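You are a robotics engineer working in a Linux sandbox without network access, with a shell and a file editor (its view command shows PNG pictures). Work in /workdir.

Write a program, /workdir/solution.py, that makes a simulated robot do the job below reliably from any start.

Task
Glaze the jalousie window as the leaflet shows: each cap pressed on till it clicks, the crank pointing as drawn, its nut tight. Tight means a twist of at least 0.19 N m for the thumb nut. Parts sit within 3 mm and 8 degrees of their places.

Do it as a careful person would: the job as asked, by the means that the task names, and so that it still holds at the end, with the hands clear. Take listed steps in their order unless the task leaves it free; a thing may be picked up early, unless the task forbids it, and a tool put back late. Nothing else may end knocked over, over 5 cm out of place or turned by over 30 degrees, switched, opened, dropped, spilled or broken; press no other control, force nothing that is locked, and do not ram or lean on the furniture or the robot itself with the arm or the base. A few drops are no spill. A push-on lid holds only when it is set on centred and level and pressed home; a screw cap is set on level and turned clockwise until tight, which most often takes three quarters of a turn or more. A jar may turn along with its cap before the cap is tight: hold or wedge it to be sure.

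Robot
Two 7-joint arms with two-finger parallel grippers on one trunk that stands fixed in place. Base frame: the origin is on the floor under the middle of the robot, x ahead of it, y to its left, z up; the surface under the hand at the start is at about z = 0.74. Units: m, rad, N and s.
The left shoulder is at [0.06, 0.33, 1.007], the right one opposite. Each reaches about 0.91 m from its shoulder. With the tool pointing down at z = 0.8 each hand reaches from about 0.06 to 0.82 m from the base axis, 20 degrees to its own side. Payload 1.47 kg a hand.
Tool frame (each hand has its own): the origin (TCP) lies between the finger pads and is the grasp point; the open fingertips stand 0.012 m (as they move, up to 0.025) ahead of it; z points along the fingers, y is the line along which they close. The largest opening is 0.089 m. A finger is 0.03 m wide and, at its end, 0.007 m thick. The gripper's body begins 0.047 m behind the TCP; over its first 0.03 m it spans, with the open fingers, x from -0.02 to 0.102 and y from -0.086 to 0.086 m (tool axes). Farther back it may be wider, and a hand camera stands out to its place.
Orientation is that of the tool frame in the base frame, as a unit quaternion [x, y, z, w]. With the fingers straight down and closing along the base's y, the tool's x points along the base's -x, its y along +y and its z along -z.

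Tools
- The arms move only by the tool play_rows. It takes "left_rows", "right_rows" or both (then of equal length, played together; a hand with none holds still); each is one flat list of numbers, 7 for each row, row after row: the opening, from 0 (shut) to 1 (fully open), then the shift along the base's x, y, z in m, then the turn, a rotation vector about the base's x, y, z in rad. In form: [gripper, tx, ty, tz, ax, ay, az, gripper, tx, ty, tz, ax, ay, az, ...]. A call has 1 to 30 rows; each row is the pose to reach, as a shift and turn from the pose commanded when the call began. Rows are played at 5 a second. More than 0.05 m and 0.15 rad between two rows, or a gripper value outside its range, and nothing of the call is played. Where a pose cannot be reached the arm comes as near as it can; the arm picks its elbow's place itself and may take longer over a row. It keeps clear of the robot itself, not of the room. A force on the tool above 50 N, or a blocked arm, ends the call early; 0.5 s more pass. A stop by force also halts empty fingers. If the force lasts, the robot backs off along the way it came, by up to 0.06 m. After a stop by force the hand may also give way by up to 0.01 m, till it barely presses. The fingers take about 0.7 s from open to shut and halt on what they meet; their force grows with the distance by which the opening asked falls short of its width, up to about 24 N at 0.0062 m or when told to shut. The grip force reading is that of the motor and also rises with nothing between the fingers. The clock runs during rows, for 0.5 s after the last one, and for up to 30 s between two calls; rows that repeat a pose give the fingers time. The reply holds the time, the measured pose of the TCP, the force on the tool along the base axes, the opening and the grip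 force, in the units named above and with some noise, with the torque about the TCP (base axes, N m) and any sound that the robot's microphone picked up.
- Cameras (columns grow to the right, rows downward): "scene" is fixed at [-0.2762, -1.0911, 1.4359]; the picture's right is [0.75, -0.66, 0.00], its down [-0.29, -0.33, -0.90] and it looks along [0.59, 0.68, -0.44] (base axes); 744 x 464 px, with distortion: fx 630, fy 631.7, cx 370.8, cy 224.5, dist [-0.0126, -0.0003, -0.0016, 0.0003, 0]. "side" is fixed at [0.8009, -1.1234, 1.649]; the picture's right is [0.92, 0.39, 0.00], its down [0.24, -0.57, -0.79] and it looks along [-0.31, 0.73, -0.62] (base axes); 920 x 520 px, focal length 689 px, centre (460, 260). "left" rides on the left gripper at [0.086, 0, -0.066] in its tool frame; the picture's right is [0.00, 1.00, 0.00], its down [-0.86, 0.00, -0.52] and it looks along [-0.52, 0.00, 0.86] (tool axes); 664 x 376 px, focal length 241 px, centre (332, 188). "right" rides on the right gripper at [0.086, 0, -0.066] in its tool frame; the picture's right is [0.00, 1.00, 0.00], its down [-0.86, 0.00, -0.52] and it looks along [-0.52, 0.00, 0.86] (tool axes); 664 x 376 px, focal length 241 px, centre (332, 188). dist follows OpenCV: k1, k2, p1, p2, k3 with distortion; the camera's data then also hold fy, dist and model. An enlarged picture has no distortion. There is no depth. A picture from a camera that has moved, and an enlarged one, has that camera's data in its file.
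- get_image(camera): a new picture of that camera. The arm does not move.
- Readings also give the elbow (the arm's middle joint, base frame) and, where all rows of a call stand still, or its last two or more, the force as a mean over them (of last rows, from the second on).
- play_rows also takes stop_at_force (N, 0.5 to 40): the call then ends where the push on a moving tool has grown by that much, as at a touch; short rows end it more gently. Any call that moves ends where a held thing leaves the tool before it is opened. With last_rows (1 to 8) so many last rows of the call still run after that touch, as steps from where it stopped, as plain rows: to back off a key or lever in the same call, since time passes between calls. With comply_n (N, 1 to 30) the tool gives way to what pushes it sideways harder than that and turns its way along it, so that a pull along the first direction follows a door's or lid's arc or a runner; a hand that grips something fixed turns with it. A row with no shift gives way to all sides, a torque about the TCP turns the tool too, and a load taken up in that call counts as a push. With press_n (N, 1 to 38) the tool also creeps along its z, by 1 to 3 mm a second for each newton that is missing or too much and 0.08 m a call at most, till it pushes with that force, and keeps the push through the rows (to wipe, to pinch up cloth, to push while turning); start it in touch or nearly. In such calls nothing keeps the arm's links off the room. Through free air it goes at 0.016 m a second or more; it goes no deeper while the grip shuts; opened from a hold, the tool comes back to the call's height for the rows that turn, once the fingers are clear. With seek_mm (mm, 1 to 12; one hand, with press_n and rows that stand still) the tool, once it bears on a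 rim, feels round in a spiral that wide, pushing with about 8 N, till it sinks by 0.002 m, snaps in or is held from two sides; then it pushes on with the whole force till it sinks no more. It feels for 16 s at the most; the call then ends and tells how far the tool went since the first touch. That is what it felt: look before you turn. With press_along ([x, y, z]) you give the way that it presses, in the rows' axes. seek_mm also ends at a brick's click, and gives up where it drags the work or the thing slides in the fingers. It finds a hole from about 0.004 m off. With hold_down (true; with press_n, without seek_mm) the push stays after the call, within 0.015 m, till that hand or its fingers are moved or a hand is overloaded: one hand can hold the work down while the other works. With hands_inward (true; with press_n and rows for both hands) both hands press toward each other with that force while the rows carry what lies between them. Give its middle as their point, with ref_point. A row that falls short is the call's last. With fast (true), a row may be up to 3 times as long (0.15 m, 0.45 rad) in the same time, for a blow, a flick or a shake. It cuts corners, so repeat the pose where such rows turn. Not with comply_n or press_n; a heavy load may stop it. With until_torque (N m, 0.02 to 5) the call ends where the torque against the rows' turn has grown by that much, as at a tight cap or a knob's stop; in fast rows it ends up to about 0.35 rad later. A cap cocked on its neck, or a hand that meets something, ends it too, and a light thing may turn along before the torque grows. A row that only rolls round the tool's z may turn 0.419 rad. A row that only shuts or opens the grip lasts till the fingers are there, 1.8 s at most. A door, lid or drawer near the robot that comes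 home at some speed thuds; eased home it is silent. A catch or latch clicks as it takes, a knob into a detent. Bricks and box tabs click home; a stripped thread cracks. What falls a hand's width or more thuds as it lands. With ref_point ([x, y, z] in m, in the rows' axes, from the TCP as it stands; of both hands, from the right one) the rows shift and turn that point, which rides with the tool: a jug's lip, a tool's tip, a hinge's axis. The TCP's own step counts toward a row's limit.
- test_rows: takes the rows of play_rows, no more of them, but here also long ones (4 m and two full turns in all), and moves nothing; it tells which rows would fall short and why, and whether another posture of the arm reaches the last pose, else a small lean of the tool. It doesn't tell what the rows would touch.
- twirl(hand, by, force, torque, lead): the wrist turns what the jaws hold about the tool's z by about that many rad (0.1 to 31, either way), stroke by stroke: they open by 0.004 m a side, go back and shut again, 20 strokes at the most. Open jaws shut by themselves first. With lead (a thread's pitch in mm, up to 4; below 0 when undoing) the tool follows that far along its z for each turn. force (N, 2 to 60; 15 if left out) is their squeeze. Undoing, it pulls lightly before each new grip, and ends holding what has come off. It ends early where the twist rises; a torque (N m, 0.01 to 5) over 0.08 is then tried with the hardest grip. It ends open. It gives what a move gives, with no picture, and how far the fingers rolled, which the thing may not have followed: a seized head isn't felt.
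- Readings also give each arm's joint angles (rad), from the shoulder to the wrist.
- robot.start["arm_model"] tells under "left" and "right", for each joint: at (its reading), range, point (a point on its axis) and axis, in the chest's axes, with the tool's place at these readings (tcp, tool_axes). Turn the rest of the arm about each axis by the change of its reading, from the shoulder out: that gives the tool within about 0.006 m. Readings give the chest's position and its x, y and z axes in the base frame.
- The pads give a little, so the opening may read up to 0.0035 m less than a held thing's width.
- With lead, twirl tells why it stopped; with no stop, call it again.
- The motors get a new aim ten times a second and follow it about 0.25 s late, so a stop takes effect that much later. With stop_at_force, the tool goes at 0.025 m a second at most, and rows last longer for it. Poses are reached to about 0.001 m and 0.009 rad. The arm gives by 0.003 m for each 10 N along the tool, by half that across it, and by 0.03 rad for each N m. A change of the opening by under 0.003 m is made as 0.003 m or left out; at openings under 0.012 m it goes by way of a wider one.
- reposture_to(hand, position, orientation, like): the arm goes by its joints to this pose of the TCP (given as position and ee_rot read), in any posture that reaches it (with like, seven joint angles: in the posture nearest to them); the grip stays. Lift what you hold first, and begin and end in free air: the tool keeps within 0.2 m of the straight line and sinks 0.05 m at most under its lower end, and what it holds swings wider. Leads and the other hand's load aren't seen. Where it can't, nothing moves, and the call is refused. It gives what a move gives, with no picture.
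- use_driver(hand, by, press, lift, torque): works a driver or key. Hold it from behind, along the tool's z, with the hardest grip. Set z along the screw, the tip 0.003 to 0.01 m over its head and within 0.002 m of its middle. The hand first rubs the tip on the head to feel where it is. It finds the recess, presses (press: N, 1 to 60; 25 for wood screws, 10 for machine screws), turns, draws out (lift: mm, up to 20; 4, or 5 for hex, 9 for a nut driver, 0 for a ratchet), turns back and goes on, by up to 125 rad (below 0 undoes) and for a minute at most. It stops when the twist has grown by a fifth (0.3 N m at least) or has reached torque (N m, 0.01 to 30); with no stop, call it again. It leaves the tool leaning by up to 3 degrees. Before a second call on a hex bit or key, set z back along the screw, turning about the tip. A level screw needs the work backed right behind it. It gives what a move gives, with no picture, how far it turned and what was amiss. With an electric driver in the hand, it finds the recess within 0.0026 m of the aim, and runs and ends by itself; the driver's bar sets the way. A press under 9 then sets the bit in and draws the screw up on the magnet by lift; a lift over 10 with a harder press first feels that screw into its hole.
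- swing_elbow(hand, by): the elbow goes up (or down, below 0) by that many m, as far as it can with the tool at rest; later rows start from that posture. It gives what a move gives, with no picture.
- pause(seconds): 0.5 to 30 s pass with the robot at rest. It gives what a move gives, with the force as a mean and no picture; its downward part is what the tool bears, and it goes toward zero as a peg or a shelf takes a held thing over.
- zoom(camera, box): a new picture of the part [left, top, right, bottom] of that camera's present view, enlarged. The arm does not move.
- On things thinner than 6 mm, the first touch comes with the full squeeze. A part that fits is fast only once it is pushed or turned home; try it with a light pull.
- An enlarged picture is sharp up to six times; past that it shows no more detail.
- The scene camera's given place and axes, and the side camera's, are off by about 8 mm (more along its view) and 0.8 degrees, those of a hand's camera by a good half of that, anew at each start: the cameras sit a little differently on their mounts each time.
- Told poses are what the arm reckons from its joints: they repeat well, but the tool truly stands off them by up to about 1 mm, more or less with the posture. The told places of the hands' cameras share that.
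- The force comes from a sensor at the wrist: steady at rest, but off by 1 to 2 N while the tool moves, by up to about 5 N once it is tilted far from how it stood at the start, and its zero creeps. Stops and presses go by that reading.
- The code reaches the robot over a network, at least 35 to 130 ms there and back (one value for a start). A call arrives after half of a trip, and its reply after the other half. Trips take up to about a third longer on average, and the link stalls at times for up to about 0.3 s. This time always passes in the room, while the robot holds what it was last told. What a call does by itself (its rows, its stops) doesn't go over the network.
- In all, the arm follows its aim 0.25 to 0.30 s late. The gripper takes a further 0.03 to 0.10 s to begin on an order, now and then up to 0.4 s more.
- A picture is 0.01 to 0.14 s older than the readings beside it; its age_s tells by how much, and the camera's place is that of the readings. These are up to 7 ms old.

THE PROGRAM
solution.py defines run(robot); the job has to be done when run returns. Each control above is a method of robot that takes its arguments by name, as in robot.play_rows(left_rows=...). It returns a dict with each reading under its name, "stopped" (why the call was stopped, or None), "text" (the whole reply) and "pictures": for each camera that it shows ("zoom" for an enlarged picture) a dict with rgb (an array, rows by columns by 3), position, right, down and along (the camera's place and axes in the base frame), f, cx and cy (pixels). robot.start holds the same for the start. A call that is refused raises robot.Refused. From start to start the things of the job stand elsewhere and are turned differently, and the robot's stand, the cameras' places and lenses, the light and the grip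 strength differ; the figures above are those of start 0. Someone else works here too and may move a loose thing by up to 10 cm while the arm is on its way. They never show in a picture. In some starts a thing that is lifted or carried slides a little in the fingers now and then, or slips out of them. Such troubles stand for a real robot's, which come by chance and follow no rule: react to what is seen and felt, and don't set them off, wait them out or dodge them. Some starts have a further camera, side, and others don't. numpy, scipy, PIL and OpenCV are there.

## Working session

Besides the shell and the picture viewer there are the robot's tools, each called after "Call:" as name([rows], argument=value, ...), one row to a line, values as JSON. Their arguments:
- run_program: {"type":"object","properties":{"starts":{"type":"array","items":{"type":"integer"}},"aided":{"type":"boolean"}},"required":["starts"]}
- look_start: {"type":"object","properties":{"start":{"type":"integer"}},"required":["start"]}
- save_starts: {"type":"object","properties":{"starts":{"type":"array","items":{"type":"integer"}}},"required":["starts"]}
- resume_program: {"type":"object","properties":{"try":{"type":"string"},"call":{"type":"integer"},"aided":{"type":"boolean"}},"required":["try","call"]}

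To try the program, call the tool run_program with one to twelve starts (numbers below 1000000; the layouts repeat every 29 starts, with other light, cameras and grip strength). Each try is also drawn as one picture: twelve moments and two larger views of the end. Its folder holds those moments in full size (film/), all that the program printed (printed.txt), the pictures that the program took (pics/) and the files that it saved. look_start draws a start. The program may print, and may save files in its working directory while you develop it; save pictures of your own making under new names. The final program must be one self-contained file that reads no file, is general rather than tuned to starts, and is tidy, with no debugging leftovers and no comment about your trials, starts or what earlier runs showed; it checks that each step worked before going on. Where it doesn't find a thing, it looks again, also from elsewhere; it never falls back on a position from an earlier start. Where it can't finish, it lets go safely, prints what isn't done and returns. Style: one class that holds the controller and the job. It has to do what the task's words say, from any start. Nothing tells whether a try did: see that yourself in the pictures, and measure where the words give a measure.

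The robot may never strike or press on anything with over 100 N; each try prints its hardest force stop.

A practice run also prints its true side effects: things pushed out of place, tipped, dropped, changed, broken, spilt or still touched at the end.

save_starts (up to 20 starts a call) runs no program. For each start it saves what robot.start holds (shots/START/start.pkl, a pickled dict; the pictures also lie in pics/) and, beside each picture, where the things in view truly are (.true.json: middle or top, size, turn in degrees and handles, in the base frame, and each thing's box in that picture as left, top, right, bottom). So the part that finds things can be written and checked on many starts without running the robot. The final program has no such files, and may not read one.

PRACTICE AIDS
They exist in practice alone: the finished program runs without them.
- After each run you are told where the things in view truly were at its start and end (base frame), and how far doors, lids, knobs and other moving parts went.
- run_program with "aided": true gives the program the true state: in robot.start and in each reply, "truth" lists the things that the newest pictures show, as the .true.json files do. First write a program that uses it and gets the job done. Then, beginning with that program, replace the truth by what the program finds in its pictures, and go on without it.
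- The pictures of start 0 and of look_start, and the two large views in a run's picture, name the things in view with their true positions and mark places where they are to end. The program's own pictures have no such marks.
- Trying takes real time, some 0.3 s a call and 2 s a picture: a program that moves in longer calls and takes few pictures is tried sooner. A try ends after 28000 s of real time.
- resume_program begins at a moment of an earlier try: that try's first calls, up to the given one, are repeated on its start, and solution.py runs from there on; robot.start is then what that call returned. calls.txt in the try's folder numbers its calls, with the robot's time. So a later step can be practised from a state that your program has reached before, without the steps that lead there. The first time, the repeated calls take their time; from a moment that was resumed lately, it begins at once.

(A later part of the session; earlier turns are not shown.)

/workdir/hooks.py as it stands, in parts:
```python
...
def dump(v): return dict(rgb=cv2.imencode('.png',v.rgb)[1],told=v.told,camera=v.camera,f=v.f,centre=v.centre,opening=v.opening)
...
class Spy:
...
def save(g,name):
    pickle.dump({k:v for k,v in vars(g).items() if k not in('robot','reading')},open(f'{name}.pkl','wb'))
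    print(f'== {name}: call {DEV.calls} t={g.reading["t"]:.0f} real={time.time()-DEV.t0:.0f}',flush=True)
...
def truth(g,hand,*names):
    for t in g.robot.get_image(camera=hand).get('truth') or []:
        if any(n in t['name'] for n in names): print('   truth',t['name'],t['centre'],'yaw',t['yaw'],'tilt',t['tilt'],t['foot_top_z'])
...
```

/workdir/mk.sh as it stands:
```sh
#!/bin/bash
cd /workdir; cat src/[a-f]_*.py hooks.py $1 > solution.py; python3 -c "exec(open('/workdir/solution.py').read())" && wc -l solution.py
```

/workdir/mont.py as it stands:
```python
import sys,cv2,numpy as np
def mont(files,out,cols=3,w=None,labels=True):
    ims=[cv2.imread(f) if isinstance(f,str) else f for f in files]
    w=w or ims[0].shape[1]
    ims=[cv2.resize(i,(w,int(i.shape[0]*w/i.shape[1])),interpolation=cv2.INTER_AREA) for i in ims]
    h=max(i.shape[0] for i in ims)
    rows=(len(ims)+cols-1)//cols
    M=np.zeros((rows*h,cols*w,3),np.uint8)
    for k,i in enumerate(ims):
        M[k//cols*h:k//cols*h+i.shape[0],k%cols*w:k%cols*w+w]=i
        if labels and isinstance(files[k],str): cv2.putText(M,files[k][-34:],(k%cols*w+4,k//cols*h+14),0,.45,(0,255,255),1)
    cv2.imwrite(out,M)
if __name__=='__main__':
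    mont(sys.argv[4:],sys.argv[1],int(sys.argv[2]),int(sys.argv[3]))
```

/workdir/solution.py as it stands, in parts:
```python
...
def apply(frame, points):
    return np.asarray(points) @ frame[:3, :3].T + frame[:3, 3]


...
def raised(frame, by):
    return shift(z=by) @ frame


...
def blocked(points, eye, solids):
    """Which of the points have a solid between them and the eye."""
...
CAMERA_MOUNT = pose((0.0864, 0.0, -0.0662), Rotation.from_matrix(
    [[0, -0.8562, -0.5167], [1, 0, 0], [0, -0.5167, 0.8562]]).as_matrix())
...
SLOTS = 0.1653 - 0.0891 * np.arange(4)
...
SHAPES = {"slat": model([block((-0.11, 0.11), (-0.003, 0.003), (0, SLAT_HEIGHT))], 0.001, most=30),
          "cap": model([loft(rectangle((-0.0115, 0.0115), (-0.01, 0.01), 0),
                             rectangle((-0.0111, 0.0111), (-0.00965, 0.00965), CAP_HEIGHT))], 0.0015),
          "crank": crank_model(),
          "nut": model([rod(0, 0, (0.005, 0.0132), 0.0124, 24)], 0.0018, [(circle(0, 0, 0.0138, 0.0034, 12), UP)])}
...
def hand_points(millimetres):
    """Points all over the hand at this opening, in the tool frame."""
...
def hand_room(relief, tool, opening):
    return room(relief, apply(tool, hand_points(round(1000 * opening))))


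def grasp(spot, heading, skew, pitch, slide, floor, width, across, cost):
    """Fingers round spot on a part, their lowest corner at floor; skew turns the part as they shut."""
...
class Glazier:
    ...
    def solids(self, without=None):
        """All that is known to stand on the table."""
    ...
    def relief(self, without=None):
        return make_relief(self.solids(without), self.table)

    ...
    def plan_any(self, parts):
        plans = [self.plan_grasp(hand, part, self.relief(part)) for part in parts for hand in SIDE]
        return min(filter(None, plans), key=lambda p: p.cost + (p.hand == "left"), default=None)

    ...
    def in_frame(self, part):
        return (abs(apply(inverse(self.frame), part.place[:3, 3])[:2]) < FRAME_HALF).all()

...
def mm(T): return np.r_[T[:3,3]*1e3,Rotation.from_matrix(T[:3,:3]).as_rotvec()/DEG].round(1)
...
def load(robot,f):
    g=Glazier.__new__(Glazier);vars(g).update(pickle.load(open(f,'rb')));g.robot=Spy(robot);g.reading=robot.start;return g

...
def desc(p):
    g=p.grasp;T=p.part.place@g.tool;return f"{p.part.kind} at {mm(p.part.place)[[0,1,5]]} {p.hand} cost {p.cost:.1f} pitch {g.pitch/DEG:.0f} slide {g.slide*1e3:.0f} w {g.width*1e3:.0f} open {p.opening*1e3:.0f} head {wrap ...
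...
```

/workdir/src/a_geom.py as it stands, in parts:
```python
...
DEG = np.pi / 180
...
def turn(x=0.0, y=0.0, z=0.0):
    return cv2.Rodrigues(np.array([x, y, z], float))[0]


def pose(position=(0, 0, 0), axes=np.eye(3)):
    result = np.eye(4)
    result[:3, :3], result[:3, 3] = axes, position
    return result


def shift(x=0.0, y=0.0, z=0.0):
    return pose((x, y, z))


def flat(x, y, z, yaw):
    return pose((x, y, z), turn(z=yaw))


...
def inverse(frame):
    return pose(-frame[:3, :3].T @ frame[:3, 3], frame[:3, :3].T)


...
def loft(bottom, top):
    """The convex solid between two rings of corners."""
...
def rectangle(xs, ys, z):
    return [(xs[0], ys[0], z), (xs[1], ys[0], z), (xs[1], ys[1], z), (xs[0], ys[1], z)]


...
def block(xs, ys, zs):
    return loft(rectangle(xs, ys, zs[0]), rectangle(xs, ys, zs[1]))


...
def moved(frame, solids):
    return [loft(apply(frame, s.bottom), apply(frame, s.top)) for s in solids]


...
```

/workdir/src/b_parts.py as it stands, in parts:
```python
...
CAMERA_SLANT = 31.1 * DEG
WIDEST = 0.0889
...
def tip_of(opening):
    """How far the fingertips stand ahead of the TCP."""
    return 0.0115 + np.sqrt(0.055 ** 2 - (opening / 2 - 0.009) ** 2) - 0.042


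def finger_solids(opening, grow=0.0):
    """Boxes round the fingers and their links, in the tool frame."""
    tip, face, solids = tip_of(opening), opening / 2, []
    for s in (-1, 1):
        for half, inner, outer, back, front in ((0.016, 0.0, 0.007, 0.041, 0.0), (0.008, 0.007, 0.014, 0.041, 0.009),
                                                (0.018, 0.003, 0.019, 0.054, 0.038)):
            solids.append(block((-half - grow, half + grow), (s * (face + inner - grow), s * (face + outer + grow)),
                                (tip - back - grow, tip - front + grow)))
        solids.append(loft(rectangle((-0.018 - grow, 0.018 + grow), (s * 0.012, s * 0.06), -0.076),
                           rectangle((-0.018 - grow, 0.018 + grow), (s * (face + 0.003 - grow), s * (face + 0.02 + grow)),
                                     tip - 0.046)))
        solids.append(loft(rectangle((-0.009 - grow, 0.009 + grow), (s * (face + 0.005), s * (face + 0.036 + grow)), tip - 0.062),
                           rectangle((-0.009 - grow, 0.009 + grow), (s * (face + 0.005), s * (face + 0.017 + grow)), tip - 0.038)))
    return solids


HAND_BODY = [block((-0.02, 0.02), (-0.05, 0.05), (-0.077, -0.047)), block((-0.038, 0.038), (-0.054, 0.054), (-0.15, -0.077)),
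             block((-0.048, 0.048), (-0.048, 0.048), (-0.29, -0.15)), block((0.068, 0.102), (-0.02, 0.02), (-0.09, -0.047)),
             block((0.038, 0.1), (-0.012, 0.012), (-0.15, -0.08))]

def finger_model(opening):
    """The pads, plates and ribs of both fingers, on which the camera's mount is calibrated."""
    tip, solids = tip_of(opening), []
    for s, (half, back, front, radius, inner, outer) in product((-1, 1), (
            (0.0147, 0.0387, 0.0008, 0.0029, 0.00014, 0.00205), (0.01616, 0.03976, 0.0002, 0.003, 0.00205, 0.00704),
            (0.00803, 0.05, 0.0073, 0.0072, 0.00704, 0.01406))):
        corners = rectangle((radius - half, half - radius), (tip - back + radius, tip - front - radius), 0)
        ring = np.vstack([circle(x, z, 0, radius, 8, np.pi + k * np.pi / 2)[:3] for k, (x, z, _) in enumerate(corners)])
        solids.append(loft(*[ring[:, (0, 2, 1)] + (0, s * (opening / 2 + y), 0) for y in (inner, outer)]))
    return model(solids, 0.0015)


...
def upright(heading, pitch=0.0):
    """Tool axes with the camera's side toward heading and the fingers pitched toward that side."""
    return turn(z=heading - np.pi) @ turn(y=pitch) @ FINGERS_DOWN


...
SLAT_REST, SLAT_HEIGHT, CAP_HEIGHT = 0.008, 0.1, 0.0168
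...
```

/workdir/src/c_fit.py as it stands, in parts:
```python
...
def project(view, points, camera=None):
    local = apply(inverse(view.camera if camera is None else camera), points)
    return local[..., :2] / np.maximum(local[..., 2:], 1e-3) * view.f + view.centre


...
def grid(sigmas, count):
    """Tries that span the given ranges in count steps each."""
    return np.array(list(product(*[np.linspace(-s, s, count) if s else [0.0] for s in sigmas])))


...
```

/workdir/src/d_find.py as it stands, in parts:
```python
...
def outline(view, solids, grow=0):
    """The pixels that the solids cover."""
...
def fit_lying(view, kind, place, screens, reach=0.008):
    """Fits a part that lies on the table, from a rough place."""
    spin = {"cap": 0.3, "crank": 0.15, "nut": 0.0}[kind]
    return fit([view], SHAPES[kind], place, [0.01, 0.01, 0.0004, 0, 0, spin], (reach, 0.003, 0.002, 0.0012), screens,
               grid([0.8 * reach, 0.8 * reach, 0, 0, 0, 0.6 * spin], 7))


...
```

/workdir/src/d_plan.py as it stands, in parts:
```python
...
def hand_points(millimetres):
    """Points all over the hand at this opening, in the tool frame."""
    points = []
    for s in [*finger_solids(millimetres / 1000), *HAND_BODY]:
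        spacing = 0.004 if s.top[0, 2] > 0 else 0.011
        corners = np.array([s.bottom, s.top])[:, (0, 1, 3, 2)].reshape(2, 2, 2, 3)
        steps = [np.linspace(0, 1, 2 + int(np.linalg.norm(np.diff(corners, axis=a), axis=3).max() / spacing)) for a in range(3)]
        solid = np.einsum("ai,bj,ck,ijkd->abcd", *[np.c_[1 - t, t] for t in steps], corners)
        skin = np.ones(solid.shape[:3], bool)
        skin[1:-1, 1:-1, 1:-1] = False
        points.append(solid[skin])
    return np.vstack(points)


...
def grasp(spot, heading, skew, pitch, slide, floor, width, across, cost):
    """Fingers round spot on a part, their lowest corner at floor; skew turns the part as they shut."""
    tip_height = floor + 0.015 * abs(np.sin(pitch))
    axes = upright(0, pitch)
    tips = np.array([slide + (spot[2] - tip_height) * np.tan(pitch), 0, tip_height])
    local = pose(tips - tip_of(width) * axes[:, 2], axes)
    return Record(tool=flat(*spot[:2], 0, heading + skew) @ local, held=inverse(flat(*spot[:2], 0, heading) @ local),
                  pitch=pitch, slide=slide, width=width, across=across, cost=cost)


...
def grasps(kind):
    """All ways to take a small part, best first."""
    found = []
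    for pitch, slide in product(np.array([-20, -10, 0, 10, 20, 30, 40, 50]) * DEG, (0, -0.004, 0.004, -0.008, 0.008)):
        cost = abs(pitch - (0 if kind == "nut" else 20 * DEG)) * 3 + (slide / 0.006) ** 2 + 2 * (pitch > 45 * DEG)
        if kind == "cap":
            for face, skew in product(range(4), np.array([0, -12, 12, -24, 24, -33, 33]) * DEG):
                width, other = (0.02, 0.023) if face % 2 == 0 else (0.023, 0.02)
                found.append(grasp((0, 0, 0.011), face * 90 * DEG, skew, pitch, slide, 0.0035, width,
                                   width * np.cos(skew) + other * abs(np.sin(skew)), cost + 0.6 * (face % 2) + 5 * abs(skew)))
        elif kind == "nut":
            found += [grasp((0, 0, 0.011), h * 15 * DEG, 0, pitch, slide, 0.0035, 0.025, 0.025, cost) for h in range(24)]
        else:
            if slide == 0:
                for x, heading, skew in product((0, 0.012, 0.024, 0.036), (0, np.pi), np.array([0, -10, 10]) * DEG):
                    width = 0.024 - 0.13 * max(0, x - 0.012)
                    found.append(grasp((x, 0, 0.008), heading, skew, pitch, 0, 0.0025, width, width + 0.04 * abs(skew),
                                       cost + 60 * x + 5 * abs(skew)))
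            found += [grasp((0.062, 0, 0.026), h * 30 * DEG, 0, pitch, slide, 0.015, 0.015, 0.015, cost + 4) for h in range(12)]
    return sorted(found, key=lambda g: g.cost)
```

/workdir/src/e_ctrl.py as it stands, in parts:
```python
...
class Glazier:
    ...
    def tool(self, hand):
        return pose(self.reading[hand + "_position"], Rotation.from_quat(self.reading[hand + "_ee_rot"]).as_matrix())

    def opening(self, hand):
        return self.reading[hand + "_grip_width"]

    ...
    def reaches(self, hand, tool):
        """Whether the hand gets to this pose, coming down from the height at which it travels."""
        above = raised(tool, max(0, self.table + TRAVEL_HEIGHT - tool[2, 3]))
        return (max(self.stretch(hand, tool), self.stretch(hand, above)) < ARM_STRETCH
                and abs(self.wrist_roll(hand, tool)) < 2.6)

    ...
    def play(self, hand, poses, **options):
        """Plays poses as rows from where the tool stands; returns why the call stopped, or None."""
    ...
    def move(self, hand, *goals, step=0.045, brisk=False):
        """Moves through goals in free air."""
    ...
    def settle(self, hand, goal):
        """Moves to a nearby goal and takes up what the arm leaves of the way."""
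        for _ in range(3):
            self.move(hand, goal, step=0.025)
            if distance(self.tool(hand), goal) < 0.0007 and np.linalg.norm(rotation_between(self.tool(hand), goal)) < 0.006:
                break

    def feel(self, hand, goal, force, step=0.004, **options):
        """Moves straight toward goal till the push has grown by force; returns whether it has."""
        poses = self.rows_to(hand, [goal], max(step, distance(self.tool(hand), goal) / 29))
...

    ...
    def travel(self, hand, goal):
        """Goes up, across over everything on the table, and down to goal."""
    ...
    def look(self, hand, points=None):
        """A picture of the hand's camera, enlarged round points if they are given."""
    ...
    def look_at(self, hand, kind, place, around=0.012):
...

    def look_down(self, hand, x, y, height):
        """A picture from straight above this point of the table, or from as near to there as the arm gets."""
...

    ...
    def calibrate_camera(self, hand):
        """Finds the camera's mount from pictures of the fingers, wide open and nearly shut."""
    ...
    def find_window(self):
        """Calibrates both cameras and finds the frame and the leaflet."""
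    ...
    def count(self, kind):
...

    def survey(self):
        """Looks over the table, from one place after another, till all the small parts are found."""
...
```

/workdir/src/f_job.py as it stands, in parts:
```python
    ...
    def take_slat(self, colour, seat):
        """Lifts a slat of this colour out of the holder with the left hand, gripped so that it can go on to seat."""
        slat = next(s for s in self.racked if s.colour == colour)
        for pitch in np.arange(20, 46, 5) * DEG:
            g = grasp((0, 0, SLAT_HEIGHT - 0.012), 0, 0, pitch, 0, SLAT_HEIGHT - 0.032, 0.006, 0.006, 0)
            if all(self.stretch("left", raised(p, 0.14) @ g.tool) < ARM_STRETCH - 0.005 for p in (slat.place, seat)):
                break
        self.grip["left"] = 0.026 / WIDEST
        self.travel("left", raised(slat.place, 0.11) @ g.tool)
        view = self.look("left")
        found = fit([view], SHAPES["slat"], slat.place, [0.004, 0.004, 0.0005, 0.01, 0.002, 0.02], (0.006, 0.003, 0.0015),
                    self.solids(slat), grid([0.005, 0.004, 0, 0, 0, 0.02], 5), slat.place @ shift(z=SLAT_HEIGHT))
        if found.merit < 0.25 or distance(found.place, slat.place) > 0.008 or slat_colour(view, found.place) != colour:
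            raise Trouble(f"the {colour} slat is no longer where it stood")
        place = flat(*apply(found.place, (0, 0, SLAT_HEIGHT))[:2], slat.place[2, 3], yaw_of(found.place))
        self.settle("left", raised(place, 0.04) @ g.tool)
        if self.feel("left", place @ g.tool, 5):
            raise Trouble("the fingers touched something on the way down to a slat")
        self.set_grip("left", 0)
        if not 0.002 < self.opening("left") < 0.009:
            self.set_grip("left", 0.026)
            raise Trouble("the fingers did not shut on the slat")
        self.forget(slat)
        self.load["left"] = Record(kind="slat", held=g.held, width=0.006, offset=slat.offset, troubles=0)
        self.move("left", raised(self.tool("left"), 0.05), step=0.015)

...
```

View /workdir/runs/018_start2/film.png

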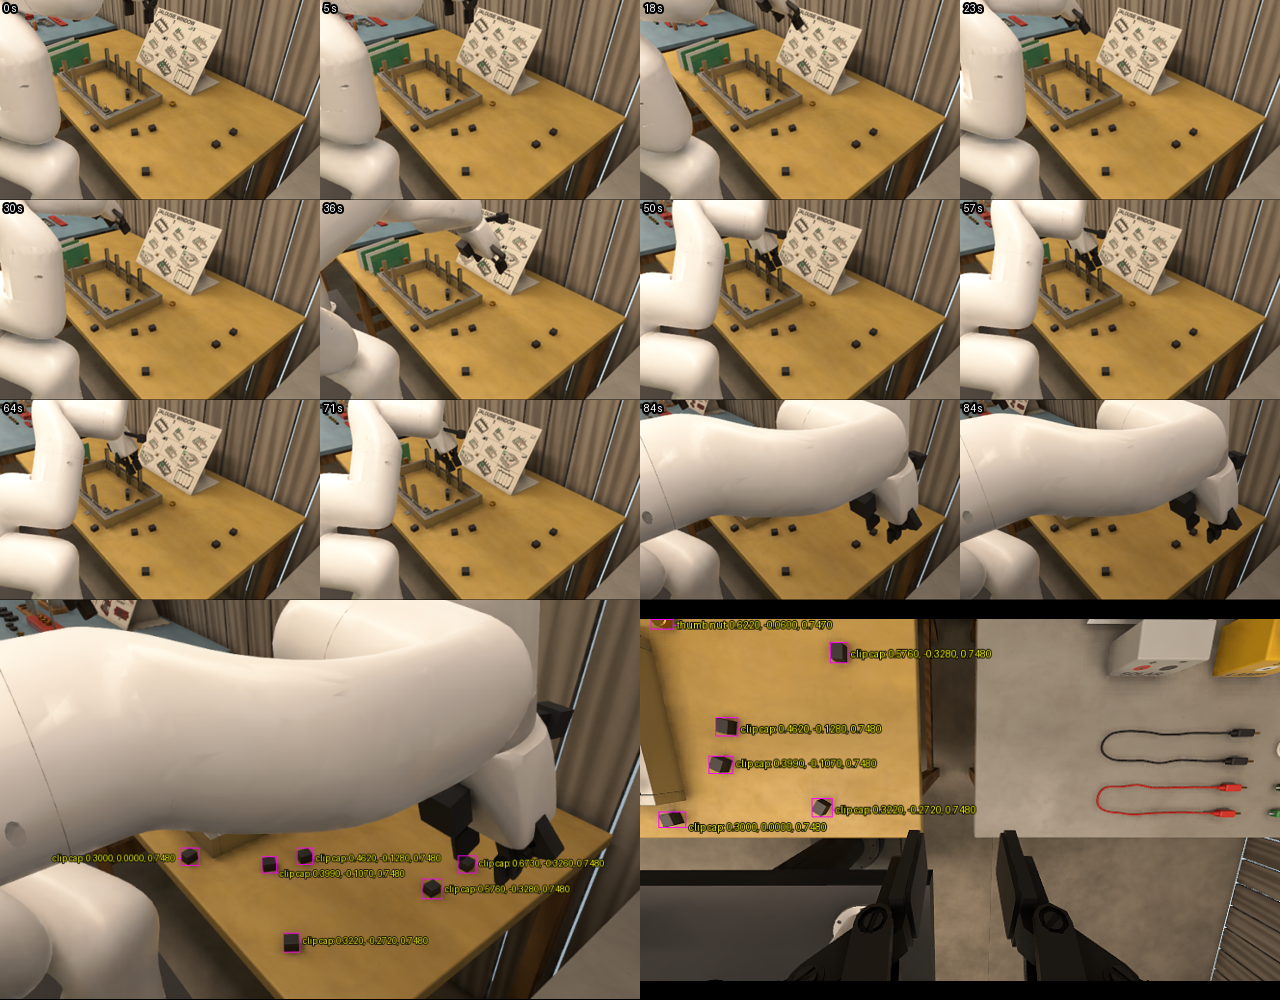

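```bash
cd /workdir; ls runs/018_start2/film runs/018_start0/film; rm -f v/a.png; python3 mont.py v/a.png 2 740 runs/018_start2/film/06* runs/018_start2/film/08* runs/018_start0/fit/020.jpg runs/018_start3/fit/021.jpg runs/018_start3/fit/020.jpg runs/018_start0/fit/019.jpg
```

```text
runs/018_start0/film:
00_0s.png
01_13s.png
02_24s.png
03_38s.png
04_49s.png
05_59s.png
06_64s.png
07_76s.png
08_90s.png
09_101s.png
10_115s.png
11_121s.png

runs/018_start2/film:
00_0s.png
01_5s.png
02_18s.png
03_23s.png
04_30s.png
05_36s.png
06_50s.png
07_57s.png
08_64s.png
09_71s.png
10_84s.png
11_84s.png
```

View /workdir/v/a.png

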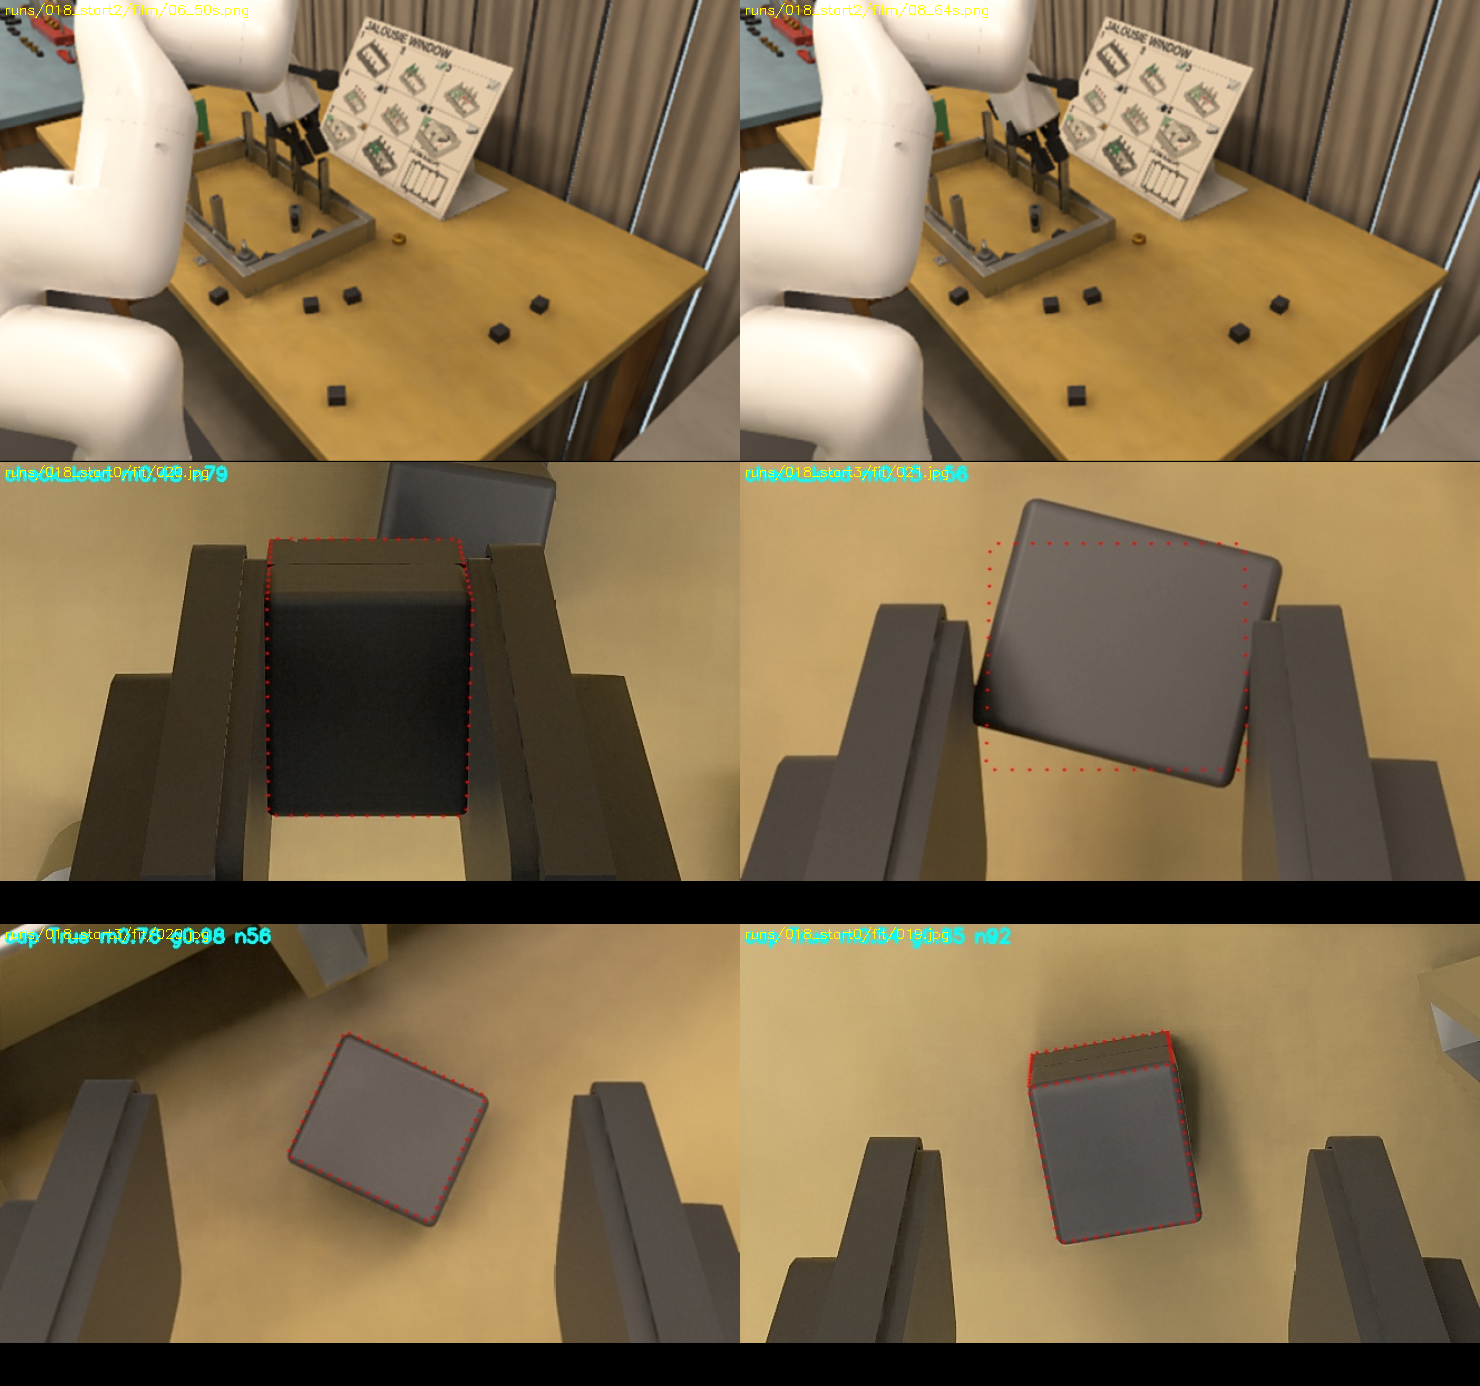

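```bash
cd /workdir; cat > off.py <<'E'
import sys,os,pickle
os.chdir('/tmp');exec(open('/workdir/solution.py').read());os.chdir('/workdir')
print=_print
class R:
    Refused=RuntimeError
def state(f,start=0):
    r=R();r.start=pickle.load(open(f'/workdir/shots/{start}/start.pkl','rb'));return load(r,f)
E
cat > /tmp/a.py <<'E'
exec(open('/workdir/off.py').read())
g=state('runs/018_start2/clearing_the_frame.pkl')
print(mm(g.frame),mm(g.leaflet),mm(g.holder))
for p in g.loose: print(p.kind,mm(p.place)[[0,1,5]],g.in_frame(p))
plan=g.plan_any([p for p in g.loose if g.in_frame(p)]);print(desc(plan))
part=plan.part;tool=part.place@plan.grasp.tool;relief=g.relief(part);screens=g.solids(part)
points = apply(part.place, SHAPES[part.kind].points);points = points[points[:, 2] > g.table + 0.01]
for h in (0,.035,.06,.09,.12,.16):
    p=raised(tool,h);print(h,mm(p)[:3],hand_room(relief,p,plan.opening),blocked(points,(p@CAMERA_MOUNT)[:3,3],screens).mean())
P=apply(tool,hand_points(37))
for s in (1,):
  for y in SLOTS:
    c=apply(g.frame,(s*.106,y,0));d=np.linalg.norm(P[:,:2]-c[:2],axis=1);m=P[:,2]<g.table+.125;print(c,d[m].min())
E
python3 /tmp/a.py; sed -n 48,62p runs/018_start2/calls.txt; grep -n '\[55\]' runs/018_start2/log.txt; cat runs/018_start2/printed.txt | head
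```

```text
[465.5 194.3 738.9  -0.   -0.   -0. ] [736.  146.  738.9   0.    0.   -0.5] [430.5 546.3 738.8   0.   -0.   12.3]
crank [ 536.6  138.8 -124. ] True
nut [623.  -61.1   0. ] False
cap [410.7  29.6 130.6] True
cap [ 321.1 -276.2  145.3] False
cap [517.3  32.9  23.2] True
cap [ 674.7 -329.8    5.3] False
cap [ 398.8 -108.8  -26.3] False
cap [ 576.8 -332.3   -3.8] False
cap [ 461.9 -130.7  166.1] False
cap [299.6  -0.3  11.7] False
cap at [517.3  32.9  23.2] right cost 2.5 pitch 30 slide -4 w 23 open 37 head -67
0 [510.9  47.8 771.1] 3 0.0
0.035 [510.9  47.8 806.1] 3 0.0
0.06 [510.9  47.8 831.1] 3 0.0
0.09 [510.9  47.8 861.1] 4 0.0
0.12 [510.9  47.8 891.1] 4 0.0
0.16 [510.9  47.8 931.1] 4 0.0
[0.6 0.4 0.7] 0.21115007042331782
[0.6 0.3 0.7] 0.12592030537099394
[0.6 0.2 0.7] 0.054818923463313594
[0.6 0.1 0.7] 0.014302714771481595
48 41.1 s play_rows
49 41.2 s get_image
50 41.5 s zoom
51 45.4 s play_rows
52 50.0 s play_rows
53 52.5 s play_rows
54 57.0 s play_rows
55 59.1 s play_rows
56 63.8 s play_rows
57 66.5 s play_rows
58 71.2 s play_rows
59 73.6 s play_rows
60 78.2 s play_rows
61 80.4 s play_rows
62 84.0 s play_rows
real 70
```

```bash
cd /workdir; cat > e5.py <<'E'
@guarded
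def run(robot):
    g=Glazier(Spy(robot))
    g.look_down('left',.5,.45,.47);g.calibrate_camera('left')
    ax=turn(x=-65*DEG)@upright(0,CAMERA_SLANT)
    g.move('left',pose((.5,.27,1.2)-ax@CAMERA_MOUNT[:3,3],ax))
    out=[]
    for head in (0,90,180):
        for op in (.089,.037,.0) if head==90 else (.037,):
            g.grip['right']=op/WIDEST
            g.move('right',pose((.5,-.06,.99),upright(head*DEG,0)));g.reading=g.robot.pause(seconds=1)
            T=g.tool('right');v=g.look('left',apply(T,grid([.12,.12,0],2).tolist()+[(0,0,.04),(0,0,-.24)]))
            out.append(dict(v=dump(v),T=T,op=g.opening('right')))
    pickle.dump(out,open('hand.pkl','wb'))
E
./mk.sh e5.py
```

```text
1539 solution.py
```

Call:
run_program(starts=[2], aided=true)

```text
start 2: the program ran to its end; ended at 19 s after 16 calls; force stops 0; side effects: none; picture: runs/019_start2/film.png
truly, at the start (base frame, m): green slat middle [0.427, 0.565, 0.798], turned -77.0 degrees; green slat middle [0.444, 0.487, 0.798], turned -77.0 degrees; frosted slat middle [0.418, 0.604, 0.798], turned -77.0 degrees; frosted slat middle [0.435, 0.526, 0.798], turned -77.0 degrees; window crank middle [0.52, 0.115, 0.757], turned -124.0 degrees; clip cap middle [0.411, 0.031, 0.748], turned -140.0 degrees; clip cap middle [0.673, -0.326, 0.748], turned 95.0 degrees; clip cap middle [0.462, -0.128, 0.748], turned -104.0 degrees; clip cap middle [0.3, 0.0, 0.748], turned 101.0 degrees; clip cap middle [0.322, -0.272, 0.748], turned 56.0 degrees; clip cap middle [0.576, -0.328, 0.748], turned -94.0 degrees; clip cap middle [0.517, 0.034, 0.748], turned -66.0 degrees; clip cap middle [0.399, -0.107, 0.748], turned -116.0 degrees; thumb nut middle [0.622, -0.06, 0.747], turned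 12.0 degrees; slat holder middle [0.431, 0.546, 0.76], turned -77.0 degrees
truly, at the end (base frame, m): green slat middle [0.427, 0.565, 0.798], turned -77.0 degrees; green slat middle [0.444, 0.487, 0.798], turned -77.0 degrees; frosted slat middle [0.418, 0.604, 0.798], turned -77.0 degrees; frosted slat middle [0.435, 0.526, 0.798], turned -77.0 degrees; window crank middle [0.52, 0.115, 0.757], turned -124.0 degrees; clip cap middle [0.411, 0.031, 0.748], turned -140.0 degrees; clip cap middle [0.673, -0.326, 0.748], turned 95.0 degrees; clip cap middle [0.462, -0.128, 0.748], turned -104.0 degrees; clip cap middle [0.3, 0.0, 0.748], turned 101.0 degrees; clip cap middle [0.322, -0.272, 0.748], turned 56.0 degrees; clip cap middle [0.576, -0.328, 0.748], turned -94.0 degrees; clip cap middle [0.517, 0.034, 0.748], turned -66.0 degrees; clip cap middle [0.399, -0.107, 0.748], turned -116.0 degrees; thumb nut middle [0.622, -0.06, 0.747], turned 12.0 degrees; leaflet middle [0.829, 0.149, 0.873], turned -91.0 degrees
472, in call
    o=getattr(s.r,n)(**k);DEV.calls+=1
           ~~~~~~~~~~~~^^
Refused: 1.001124859392576 is not a number from 0 to 1

real 14
```

```bash
cd /workdir; ./lg | tail -5; cat > /tmp/a.py <<'E'
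exec(open('/workdir/off.py').read())
import glob
out=pickle.load(open(sorted(glob.glob('runs/*/hand.pkl'))[-1],'rb'));ims=[]
for o in out:
    d=o['v'];v=Record(rgb=cv2.imdecode(d['rgb'],1),camera=d['camera'],f=d['f'],centre=d['centre'])
    im=(255*(v.rgb[...,::-1]/255.)**.6).astype('uint8').copy()
    m=outline(v,moved(o['T'],[*finger_solids(o['op']),*HAND_BODY])).astype('uint8')
    cv2.drawContours(im,cv2.findContours(m,cv2.RETR_LIST,cv2.CHAIN_APPROX_NONE)[0],-1,(0,0,255),1)
    h,w=im.shape[:2];print(im.shape,v.f);ims.append(im[:,w//5:w-w//5])
ims.append(ims[0]*0)
cv2.imwrite('v/a.png',np.vstack([np.hstack(ims[:3]),np.hstack(ims[3:])]))
E
rm -f v/a.png; python3 /tmp/a.py
```

```text
 ~~~~~~~~~~~~^^
Refused: 1.001124859392576 is not a number from 0 to 1
Traceback (most recent call last):
  File "/tmp/a.py", line 3, in <module>
    out=pickle.load(open(sorted(glob.glob('runs/*/hand.pkl'))[-1],'rb'));ims=[]
                         ~~~~~~~~~~~~~~~~~~~~~~~~~~~~~~~~~~~~^^^^
IndexError: list index out of range
```

View /workdir/v/a.png

```text
The path /workdir/v/a.png does not exist. Please provide a valid path.
```

```bash
cd /workdir; sed -i 's/(.089,.037,.0)/(.0888,.037,.0)/' e5.py; ./mk.sh e5.py
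```

```text
1539 solution.py
```

Call:
resume_program(try="019_start2", call=1)

```text
start 2: the program ran to its end; ended at 34 s after 26 calls; force stops 0; side effects: none; picture: runs/020_start2/film.png
truly, at the start (base frame, m): green slat middle [0.427, 0.565, 0.798], turned -77.0 degrees; green slat middle [0.444, 0.487, 0.798], turned -77.0 degrees; frosted slat middle [0.418, 0.604, 0.798], turned -77.0 degrees; frosted slat middle [0.435, 0.526, 0.798], turned -77.0 degrees; window crank middle [0.52, 0.115, 0.757], turned -124.0 degrees; clip cap middle [0.411, 0.031, 0.748], turned -140.0 degrees; clip cap middle [0.673, -0.326, 0.748], turned 95.0 degrees; clip cap middle [0.462, -0.128, 0.748], turned -104.0 degrees; clip cap middle [0.3, 0.0, 0.748], turned 101.0 degrees; clip cap middle [0.322, -0.272, 0.748], turned 56.0 degrees; clip cap middle [0.576, -0.328, 0.748], turned -94.0 degrees; clip cap middle [0.517, 0.034, 0.748], turned -66.0 degrees; clip cap middle [0.399, -0.107, 0.748], turned -116.0 degrees; thumb nut middle [0.622, -0.06, 0.747], turned 12.0 degrees; slat holder middle [0.431, 0.546, 0.76], turned -77.0 degrees
truly, at the end (base frame, m): green slat middle [0.427, 0.565, 0.798], turned -77.0 degrees; green slat middle [0.444, 0.487, 0.798], turned -77.0 degrees; frosted slat middle [0.418, 0.604, 0.798], turned -77.0 degrees; frosted slat middle [0.435, 0.526, 0.798], turned -77.0 degrees; window crank middle [0.52, 0.115, 0.757], turned -124.0 degrees; clip cap middle [0.411, 0.031, 0.748], turned -140.0 degrees; clip cap middle [0.673, -0.326, 0.748], turned 95.0 degrees; clip cap middle [0.462, -0.128, 0.748], turned -104.0 degrees; clip cap middle [0.3, 0.0, 0.748], turned 101.0 degrees; clip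 cap middle [0.322, -0.272, 0.748], turned 56.0 degrees; clip cap middle [0.576, -0.328, 0.748], turned -94.0 degrees; clip cap middle [0.517, 0.034, 0.748], turned -66.0 degrees; clip cap middle [0.399, -0.107, 0.748], turned -116.0 degrees; thumb nut middle [0.622, -0.06, 0.747], turned 12.0 degrees; leaflet middle [0.829, 0.149, 0.873], turned -91.0 degrees
real 22
```

```bash
cd /workdir; ./lg | tail -5; rm -f v/a.png; python3 /tmp/a.py
```

```text
(376, 664, 3) 436.8
(376, 664, 3) 435.6
(376, 664, 3) 436.5
(376, 664, 3) 436.1
(376, 664, 3) 436.7
```

View /workdir/v/a.png

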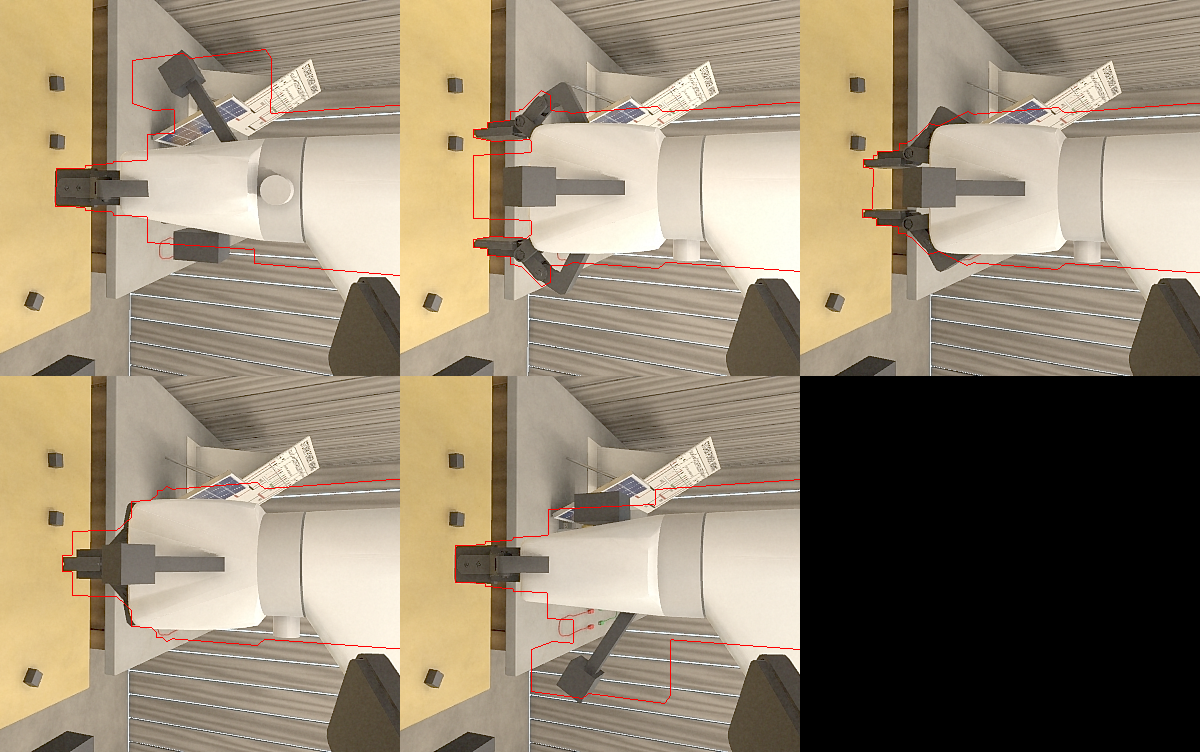

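```bash
cd /workdir; cat > /tmp/a.py <<'E'
exec(open('/workdir/off.py').read())
import glob
out=pickle.load(open(sorted(glob.glob('runs/*/hand.pkl'))[-1],'rb'));ims=[]
for k,o in enumerate(out):
    d=o['v'];v=Record(rgb=cv2.imdecode(d['rgb'],1),camera=d['camera'],f=d['f'],centre=d['centre'])
    im=(255*(v.rgb[...,::-1]/255.)**.6).astype('uint8').copy()
    S=2500;z,u=np.mgrid[-.2:.03:1/S,-.11:.11:1/S]
    P=np.dstack([u,0*u+(0.0),z]) if k in(0,4) else np.dstack([0*u+.006,u,z])
    px=project(v,apply(o['T'],P)).astype('float32');r=cv2.remap(im,px[...,0],px[...,1],cv2.INTER_CUBIC)
    for a in range(-200,31,20): cv2.line(r,(0,int((a/1e3+.2)*S)),(r.shape[1],int((a/1e3+.2)*S)),(0,160,0),1);cv2.putText(r,str(a),(0,int((a/1e3+.2)*S)+10),0,.4,(0,0,255),1)
    for a in range(-100,101,20): cv2.line(r,(int((a/1e3+.11)*S),0),(int((a/1e3+.11)*S),r.shape[0]),(0,160,0),1);cv2.putText(r,str(a),(int((a/1e3+.11)*S),r.shape[0]-4),0,.4,(0,0,255),1)
    ims.append(r);print(o['op'],apply(inverse(o['T']),v.camera[:3,3]))
ims.append(ims[0]*0)
cv2.imwrite('v/a.png',np.vstack([np.hstack(ims[1:4]),np.hstack([ims[0],ims[4],ims[5]])]))
E
rm -f v/a.png; python3 /tmp/a.py
```

```text
0.0364 [ 0.  -0.3 -0.2]
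0.0884 [ 0.3 -0.  -0.2]
0.0373 [ 0.3 -0.  -0.2]
0.0 [ 0.3 -0.  -0.2]
0.0367 [ 0.   0.3 -0.2]
```

View /workdir/v/a.png

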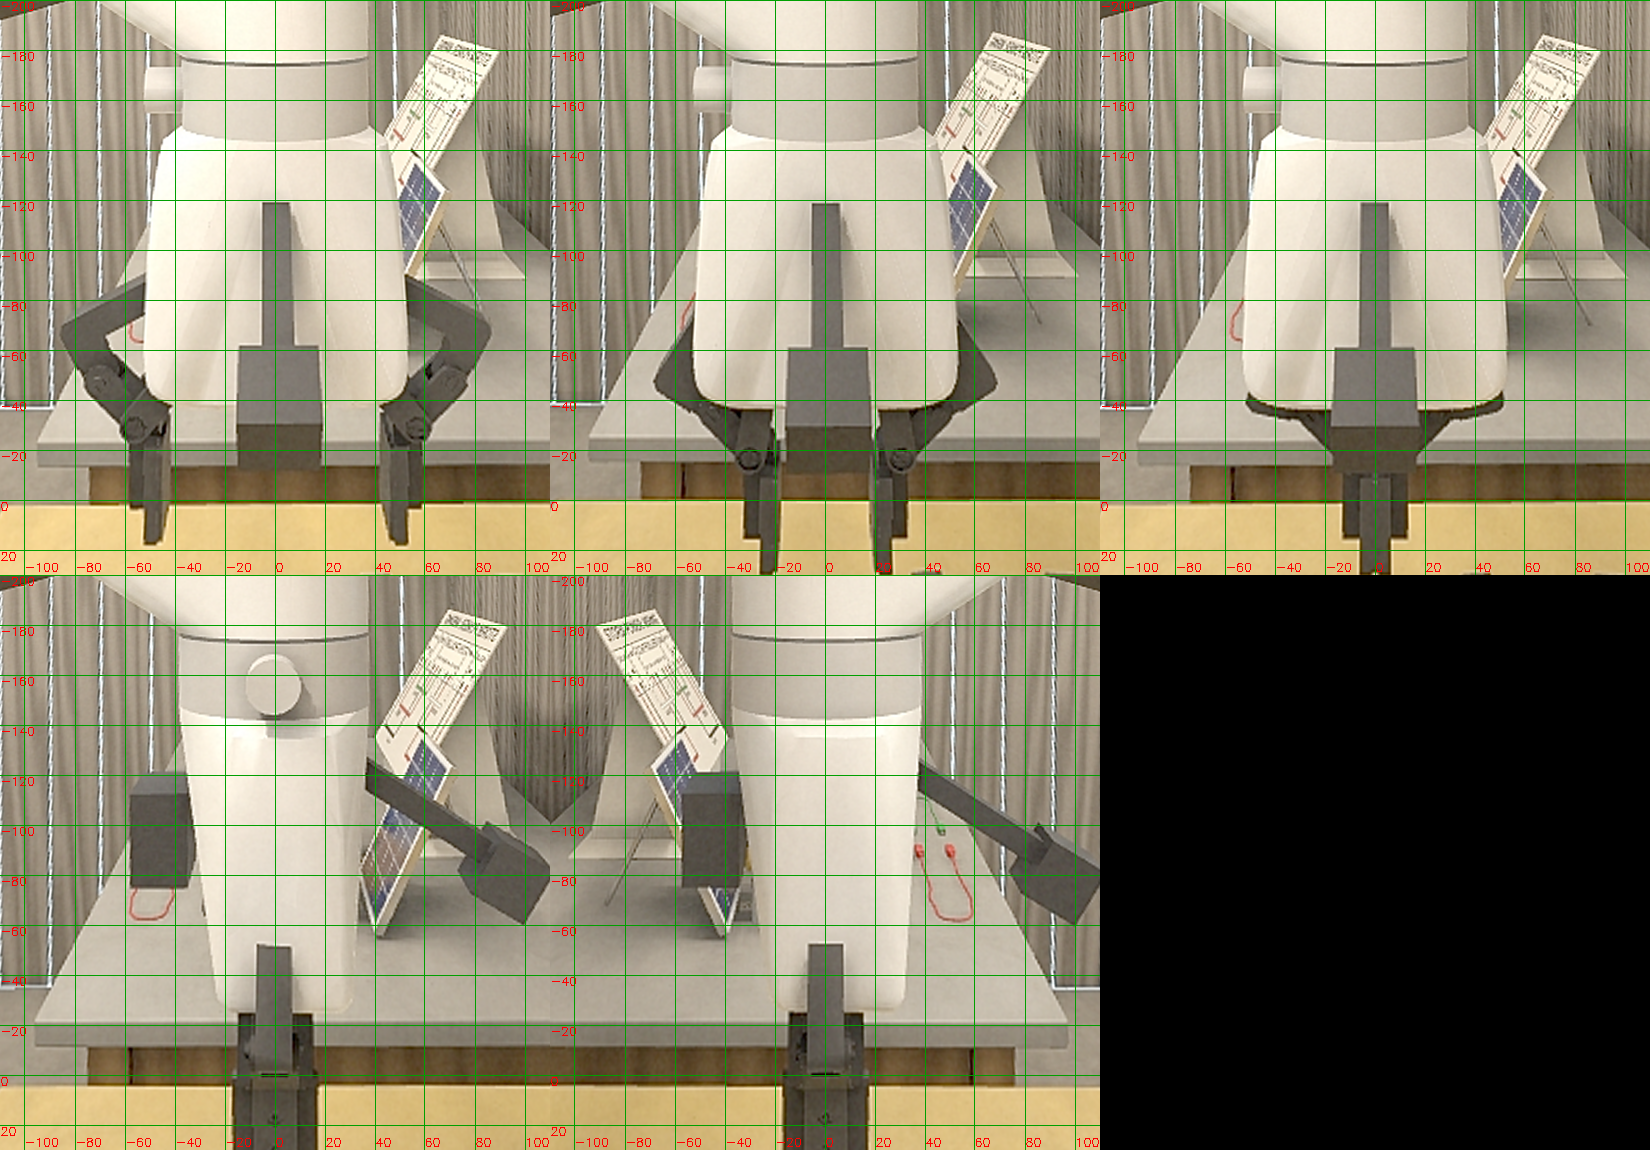

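```bash
cd /workdir; python3 - <<'E'
def sub(f,a,b,n=1):
    s=open(f).read(); assert s.count(a)>=1,(f,a); open(f,'w').write(s.replace(a,b) if n==0 else s.replace(a,b,n))
B='src/b_parts.py';F='src/f_job.py';C='src/e_ctrl.py';P='src/d_plan.py'
s=open(B).read()
i=s.index('        solids.append(loft(rectangle((-0.009 - grow');j=s.index('def finger_model')
s=s[:i]+'''        knuckle = [(0.035, -0.1), (0.035 + 0.058 * np.sin(swing + 0.47), -0.09 + 0.058 * np.cos(swing + 0.47)),
                   (0.035 + 0.063 * np.sin(swing + 0.08), -0.09 + 0.063 * np.cos(swing + 0.08)), (face + 0.014, tip - 0.04)]
        solids.append(loft(*[[(x, s * (y + grow), z + grow) for y, z in knuckle] for x in (-0.009 - grow, 0.009 + grow)]))
    return solids


HAND_BODY = [loft(rectangle((-0.023, 0.023), (-0.053, 0.053), -0.046), rectangle((-0.039, 0.039), (-0.053, 0.053), -0.145)),
             block((-0.058, -0.025), (-0.025, 0.025), (-0.125, -0.079)), block((0.068, 0.112), (-0.016, 0.016), (-0.105, -0.056)),
             block((0.03, 0.09), (-0.008, 0.008), (-0.13, -0.085)), block((-0.04, 0.04), (-0.054, 0.054), (-0.18, -0.145)),
             loft(rectangle((-0.04, 0.04), (-0.04, 0.04), -0.18), rectangle((-0.1, 0.1), (-0.1, 0.1), -0.23)),
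             block((-0.1, 0.1), (-0.1, 0.1), (-0.29, -0.23))]


'''+s[j:]
s=s.replace('''    tip, face, solids = tip_of(opening), opening / 2, []
''','''    tip, face, solids = tip_of(opening), opening / 2, []
    swing = np.arcsin((face - 0.009) / 0.055)
''')
s=s.replace('(0.008, 0.007, 0.014, 0.041, 0.009)','(0.008, 0.007, 0.014, 0.041, 0.008)')
open(B,'w').write(s)
sub(P,'''        spacing = 0.004 if s.top[0, 2] > 0 else 0.011
''','''        front = max(s.top[:, 2].max(), s.bottom[:, 2].max())
        spacing = 0.004 if front > 0 else 0.006 if front > -0.04 else 0.011 if front > -0.17 else 0.02
''')
sub(P,'''    tip_height = floor + 0.015 * abs(np.sin(pitch))
    axes = upright(0, pitch)
    tips = np.array([slide + (spot[2] - tip_height) * np.tan(pitch), 0, tip_height])
''','''    axes = upright(0, pitch)
    tips = np.array([slide + 0.013 * pitch, 0, floor + 0.015 * abs(np.sin(pitch))])
''')
sub(P,'flat(*spot[:2], 0, heading + skew) @ local, held=inverse(flat(*spot[:2], 0, heading) @ local)','flat(spot, 0, 0, heading + skew) @ local, held=inverse(flat(spot, 0, 0, heading) @ local)')
sub(P,'"""Fingers round spot on a part,','"""Fingers round the spot that far along a part,')
sub(P,'grasp((0, 0, 0.011), face','grasp(0, face');sub(P,'grasp((0, 0, 0.011), h','grasp(0, h');sub(P,'grasp((x, 0, 0.008),','grasp(x,');sub(P,'grasp((0.062, 0, 0.026),','grasp(0.062,')
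sub(F,'grasp((0, 0, SLAT_HEIGHT - 0.012), 0,','grasp(0, 0,')
E
cat > e5.py <<'E'
@guarded
def run(robot):
    g=Glazier(Spy(robot));g.find_window();g.survey();save(g,'survey')
    for kind in ('nut','cap','crank'):
        p=[p for p in g.loose if p.kind==kind and g.in_frame(p)][0];relief=g.relief(p);h='right'
        top=apply(p.place,(0.01*(kind=='crank'),0,dict(nut=.0138,cap=CAP_HEIGHT,crank=.012)[kind]));way=np.r_[-np.sign(top[:2]-g.frame[:2,3]),0]*.015
        best=None
        for pitch,head in product(np.arange(0,41,10)*DEG,np.arange(0,360,15)*DEG):
            axes=upright(head,pitch);tool=pose(top-axes@(-.013*(pitch>0),0,tip_of(0)),axes)
            if g.reaches(h,tool):
                r=min(hand_room(relief,shift(*way*k)@tool,0) for k in(0,.5,1))
                if best is None or r>best[0]: best=(r,tool,pitch/DEG,head/DEG)
        print(kind,best[0],best[2:],mm(p.place));tool=best[1]
        g.grip[h]=0;g.travel(h,raised(tool,.05));truth(g,h,kind) if kind!='cap' else 0
        v=g.look_at(h,kind,p.place);f=fit_lying(v,kind,p.place,g.solids(p));print('before',mm(f.place),f.merit)
        g.settle(h,raised(tool,.008));g.feel(h,raised(tool,-.004),2,.0015);T=g.tool(h);print(mm(inverse(tool)@T))
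        for k in range(3):
            T=g.tool(h);g.play(h,[shift(*way*j/9)@T for j in range(4)],press_n=4,press_along=[0,0,-1]);print(g.reading[h+'_force'],mm(g.tool(h))[:3])
        g.move(h,raised(g.tool(h),.04));truth(g,h,kind) if kind!='cap' else 0
        v=g.look_at(h,kind,p.place,.03)
        f=max((fit_lying(v,kind,shift(*way*k)@p.place,g.solids(p)) for k in(0,.5,1)),key=lambda f:f.merit);print('after',mm(f.place),f.merit);p.place=f.place
E
./mk.sh e5.py
```

```text
1550 solution.py
```

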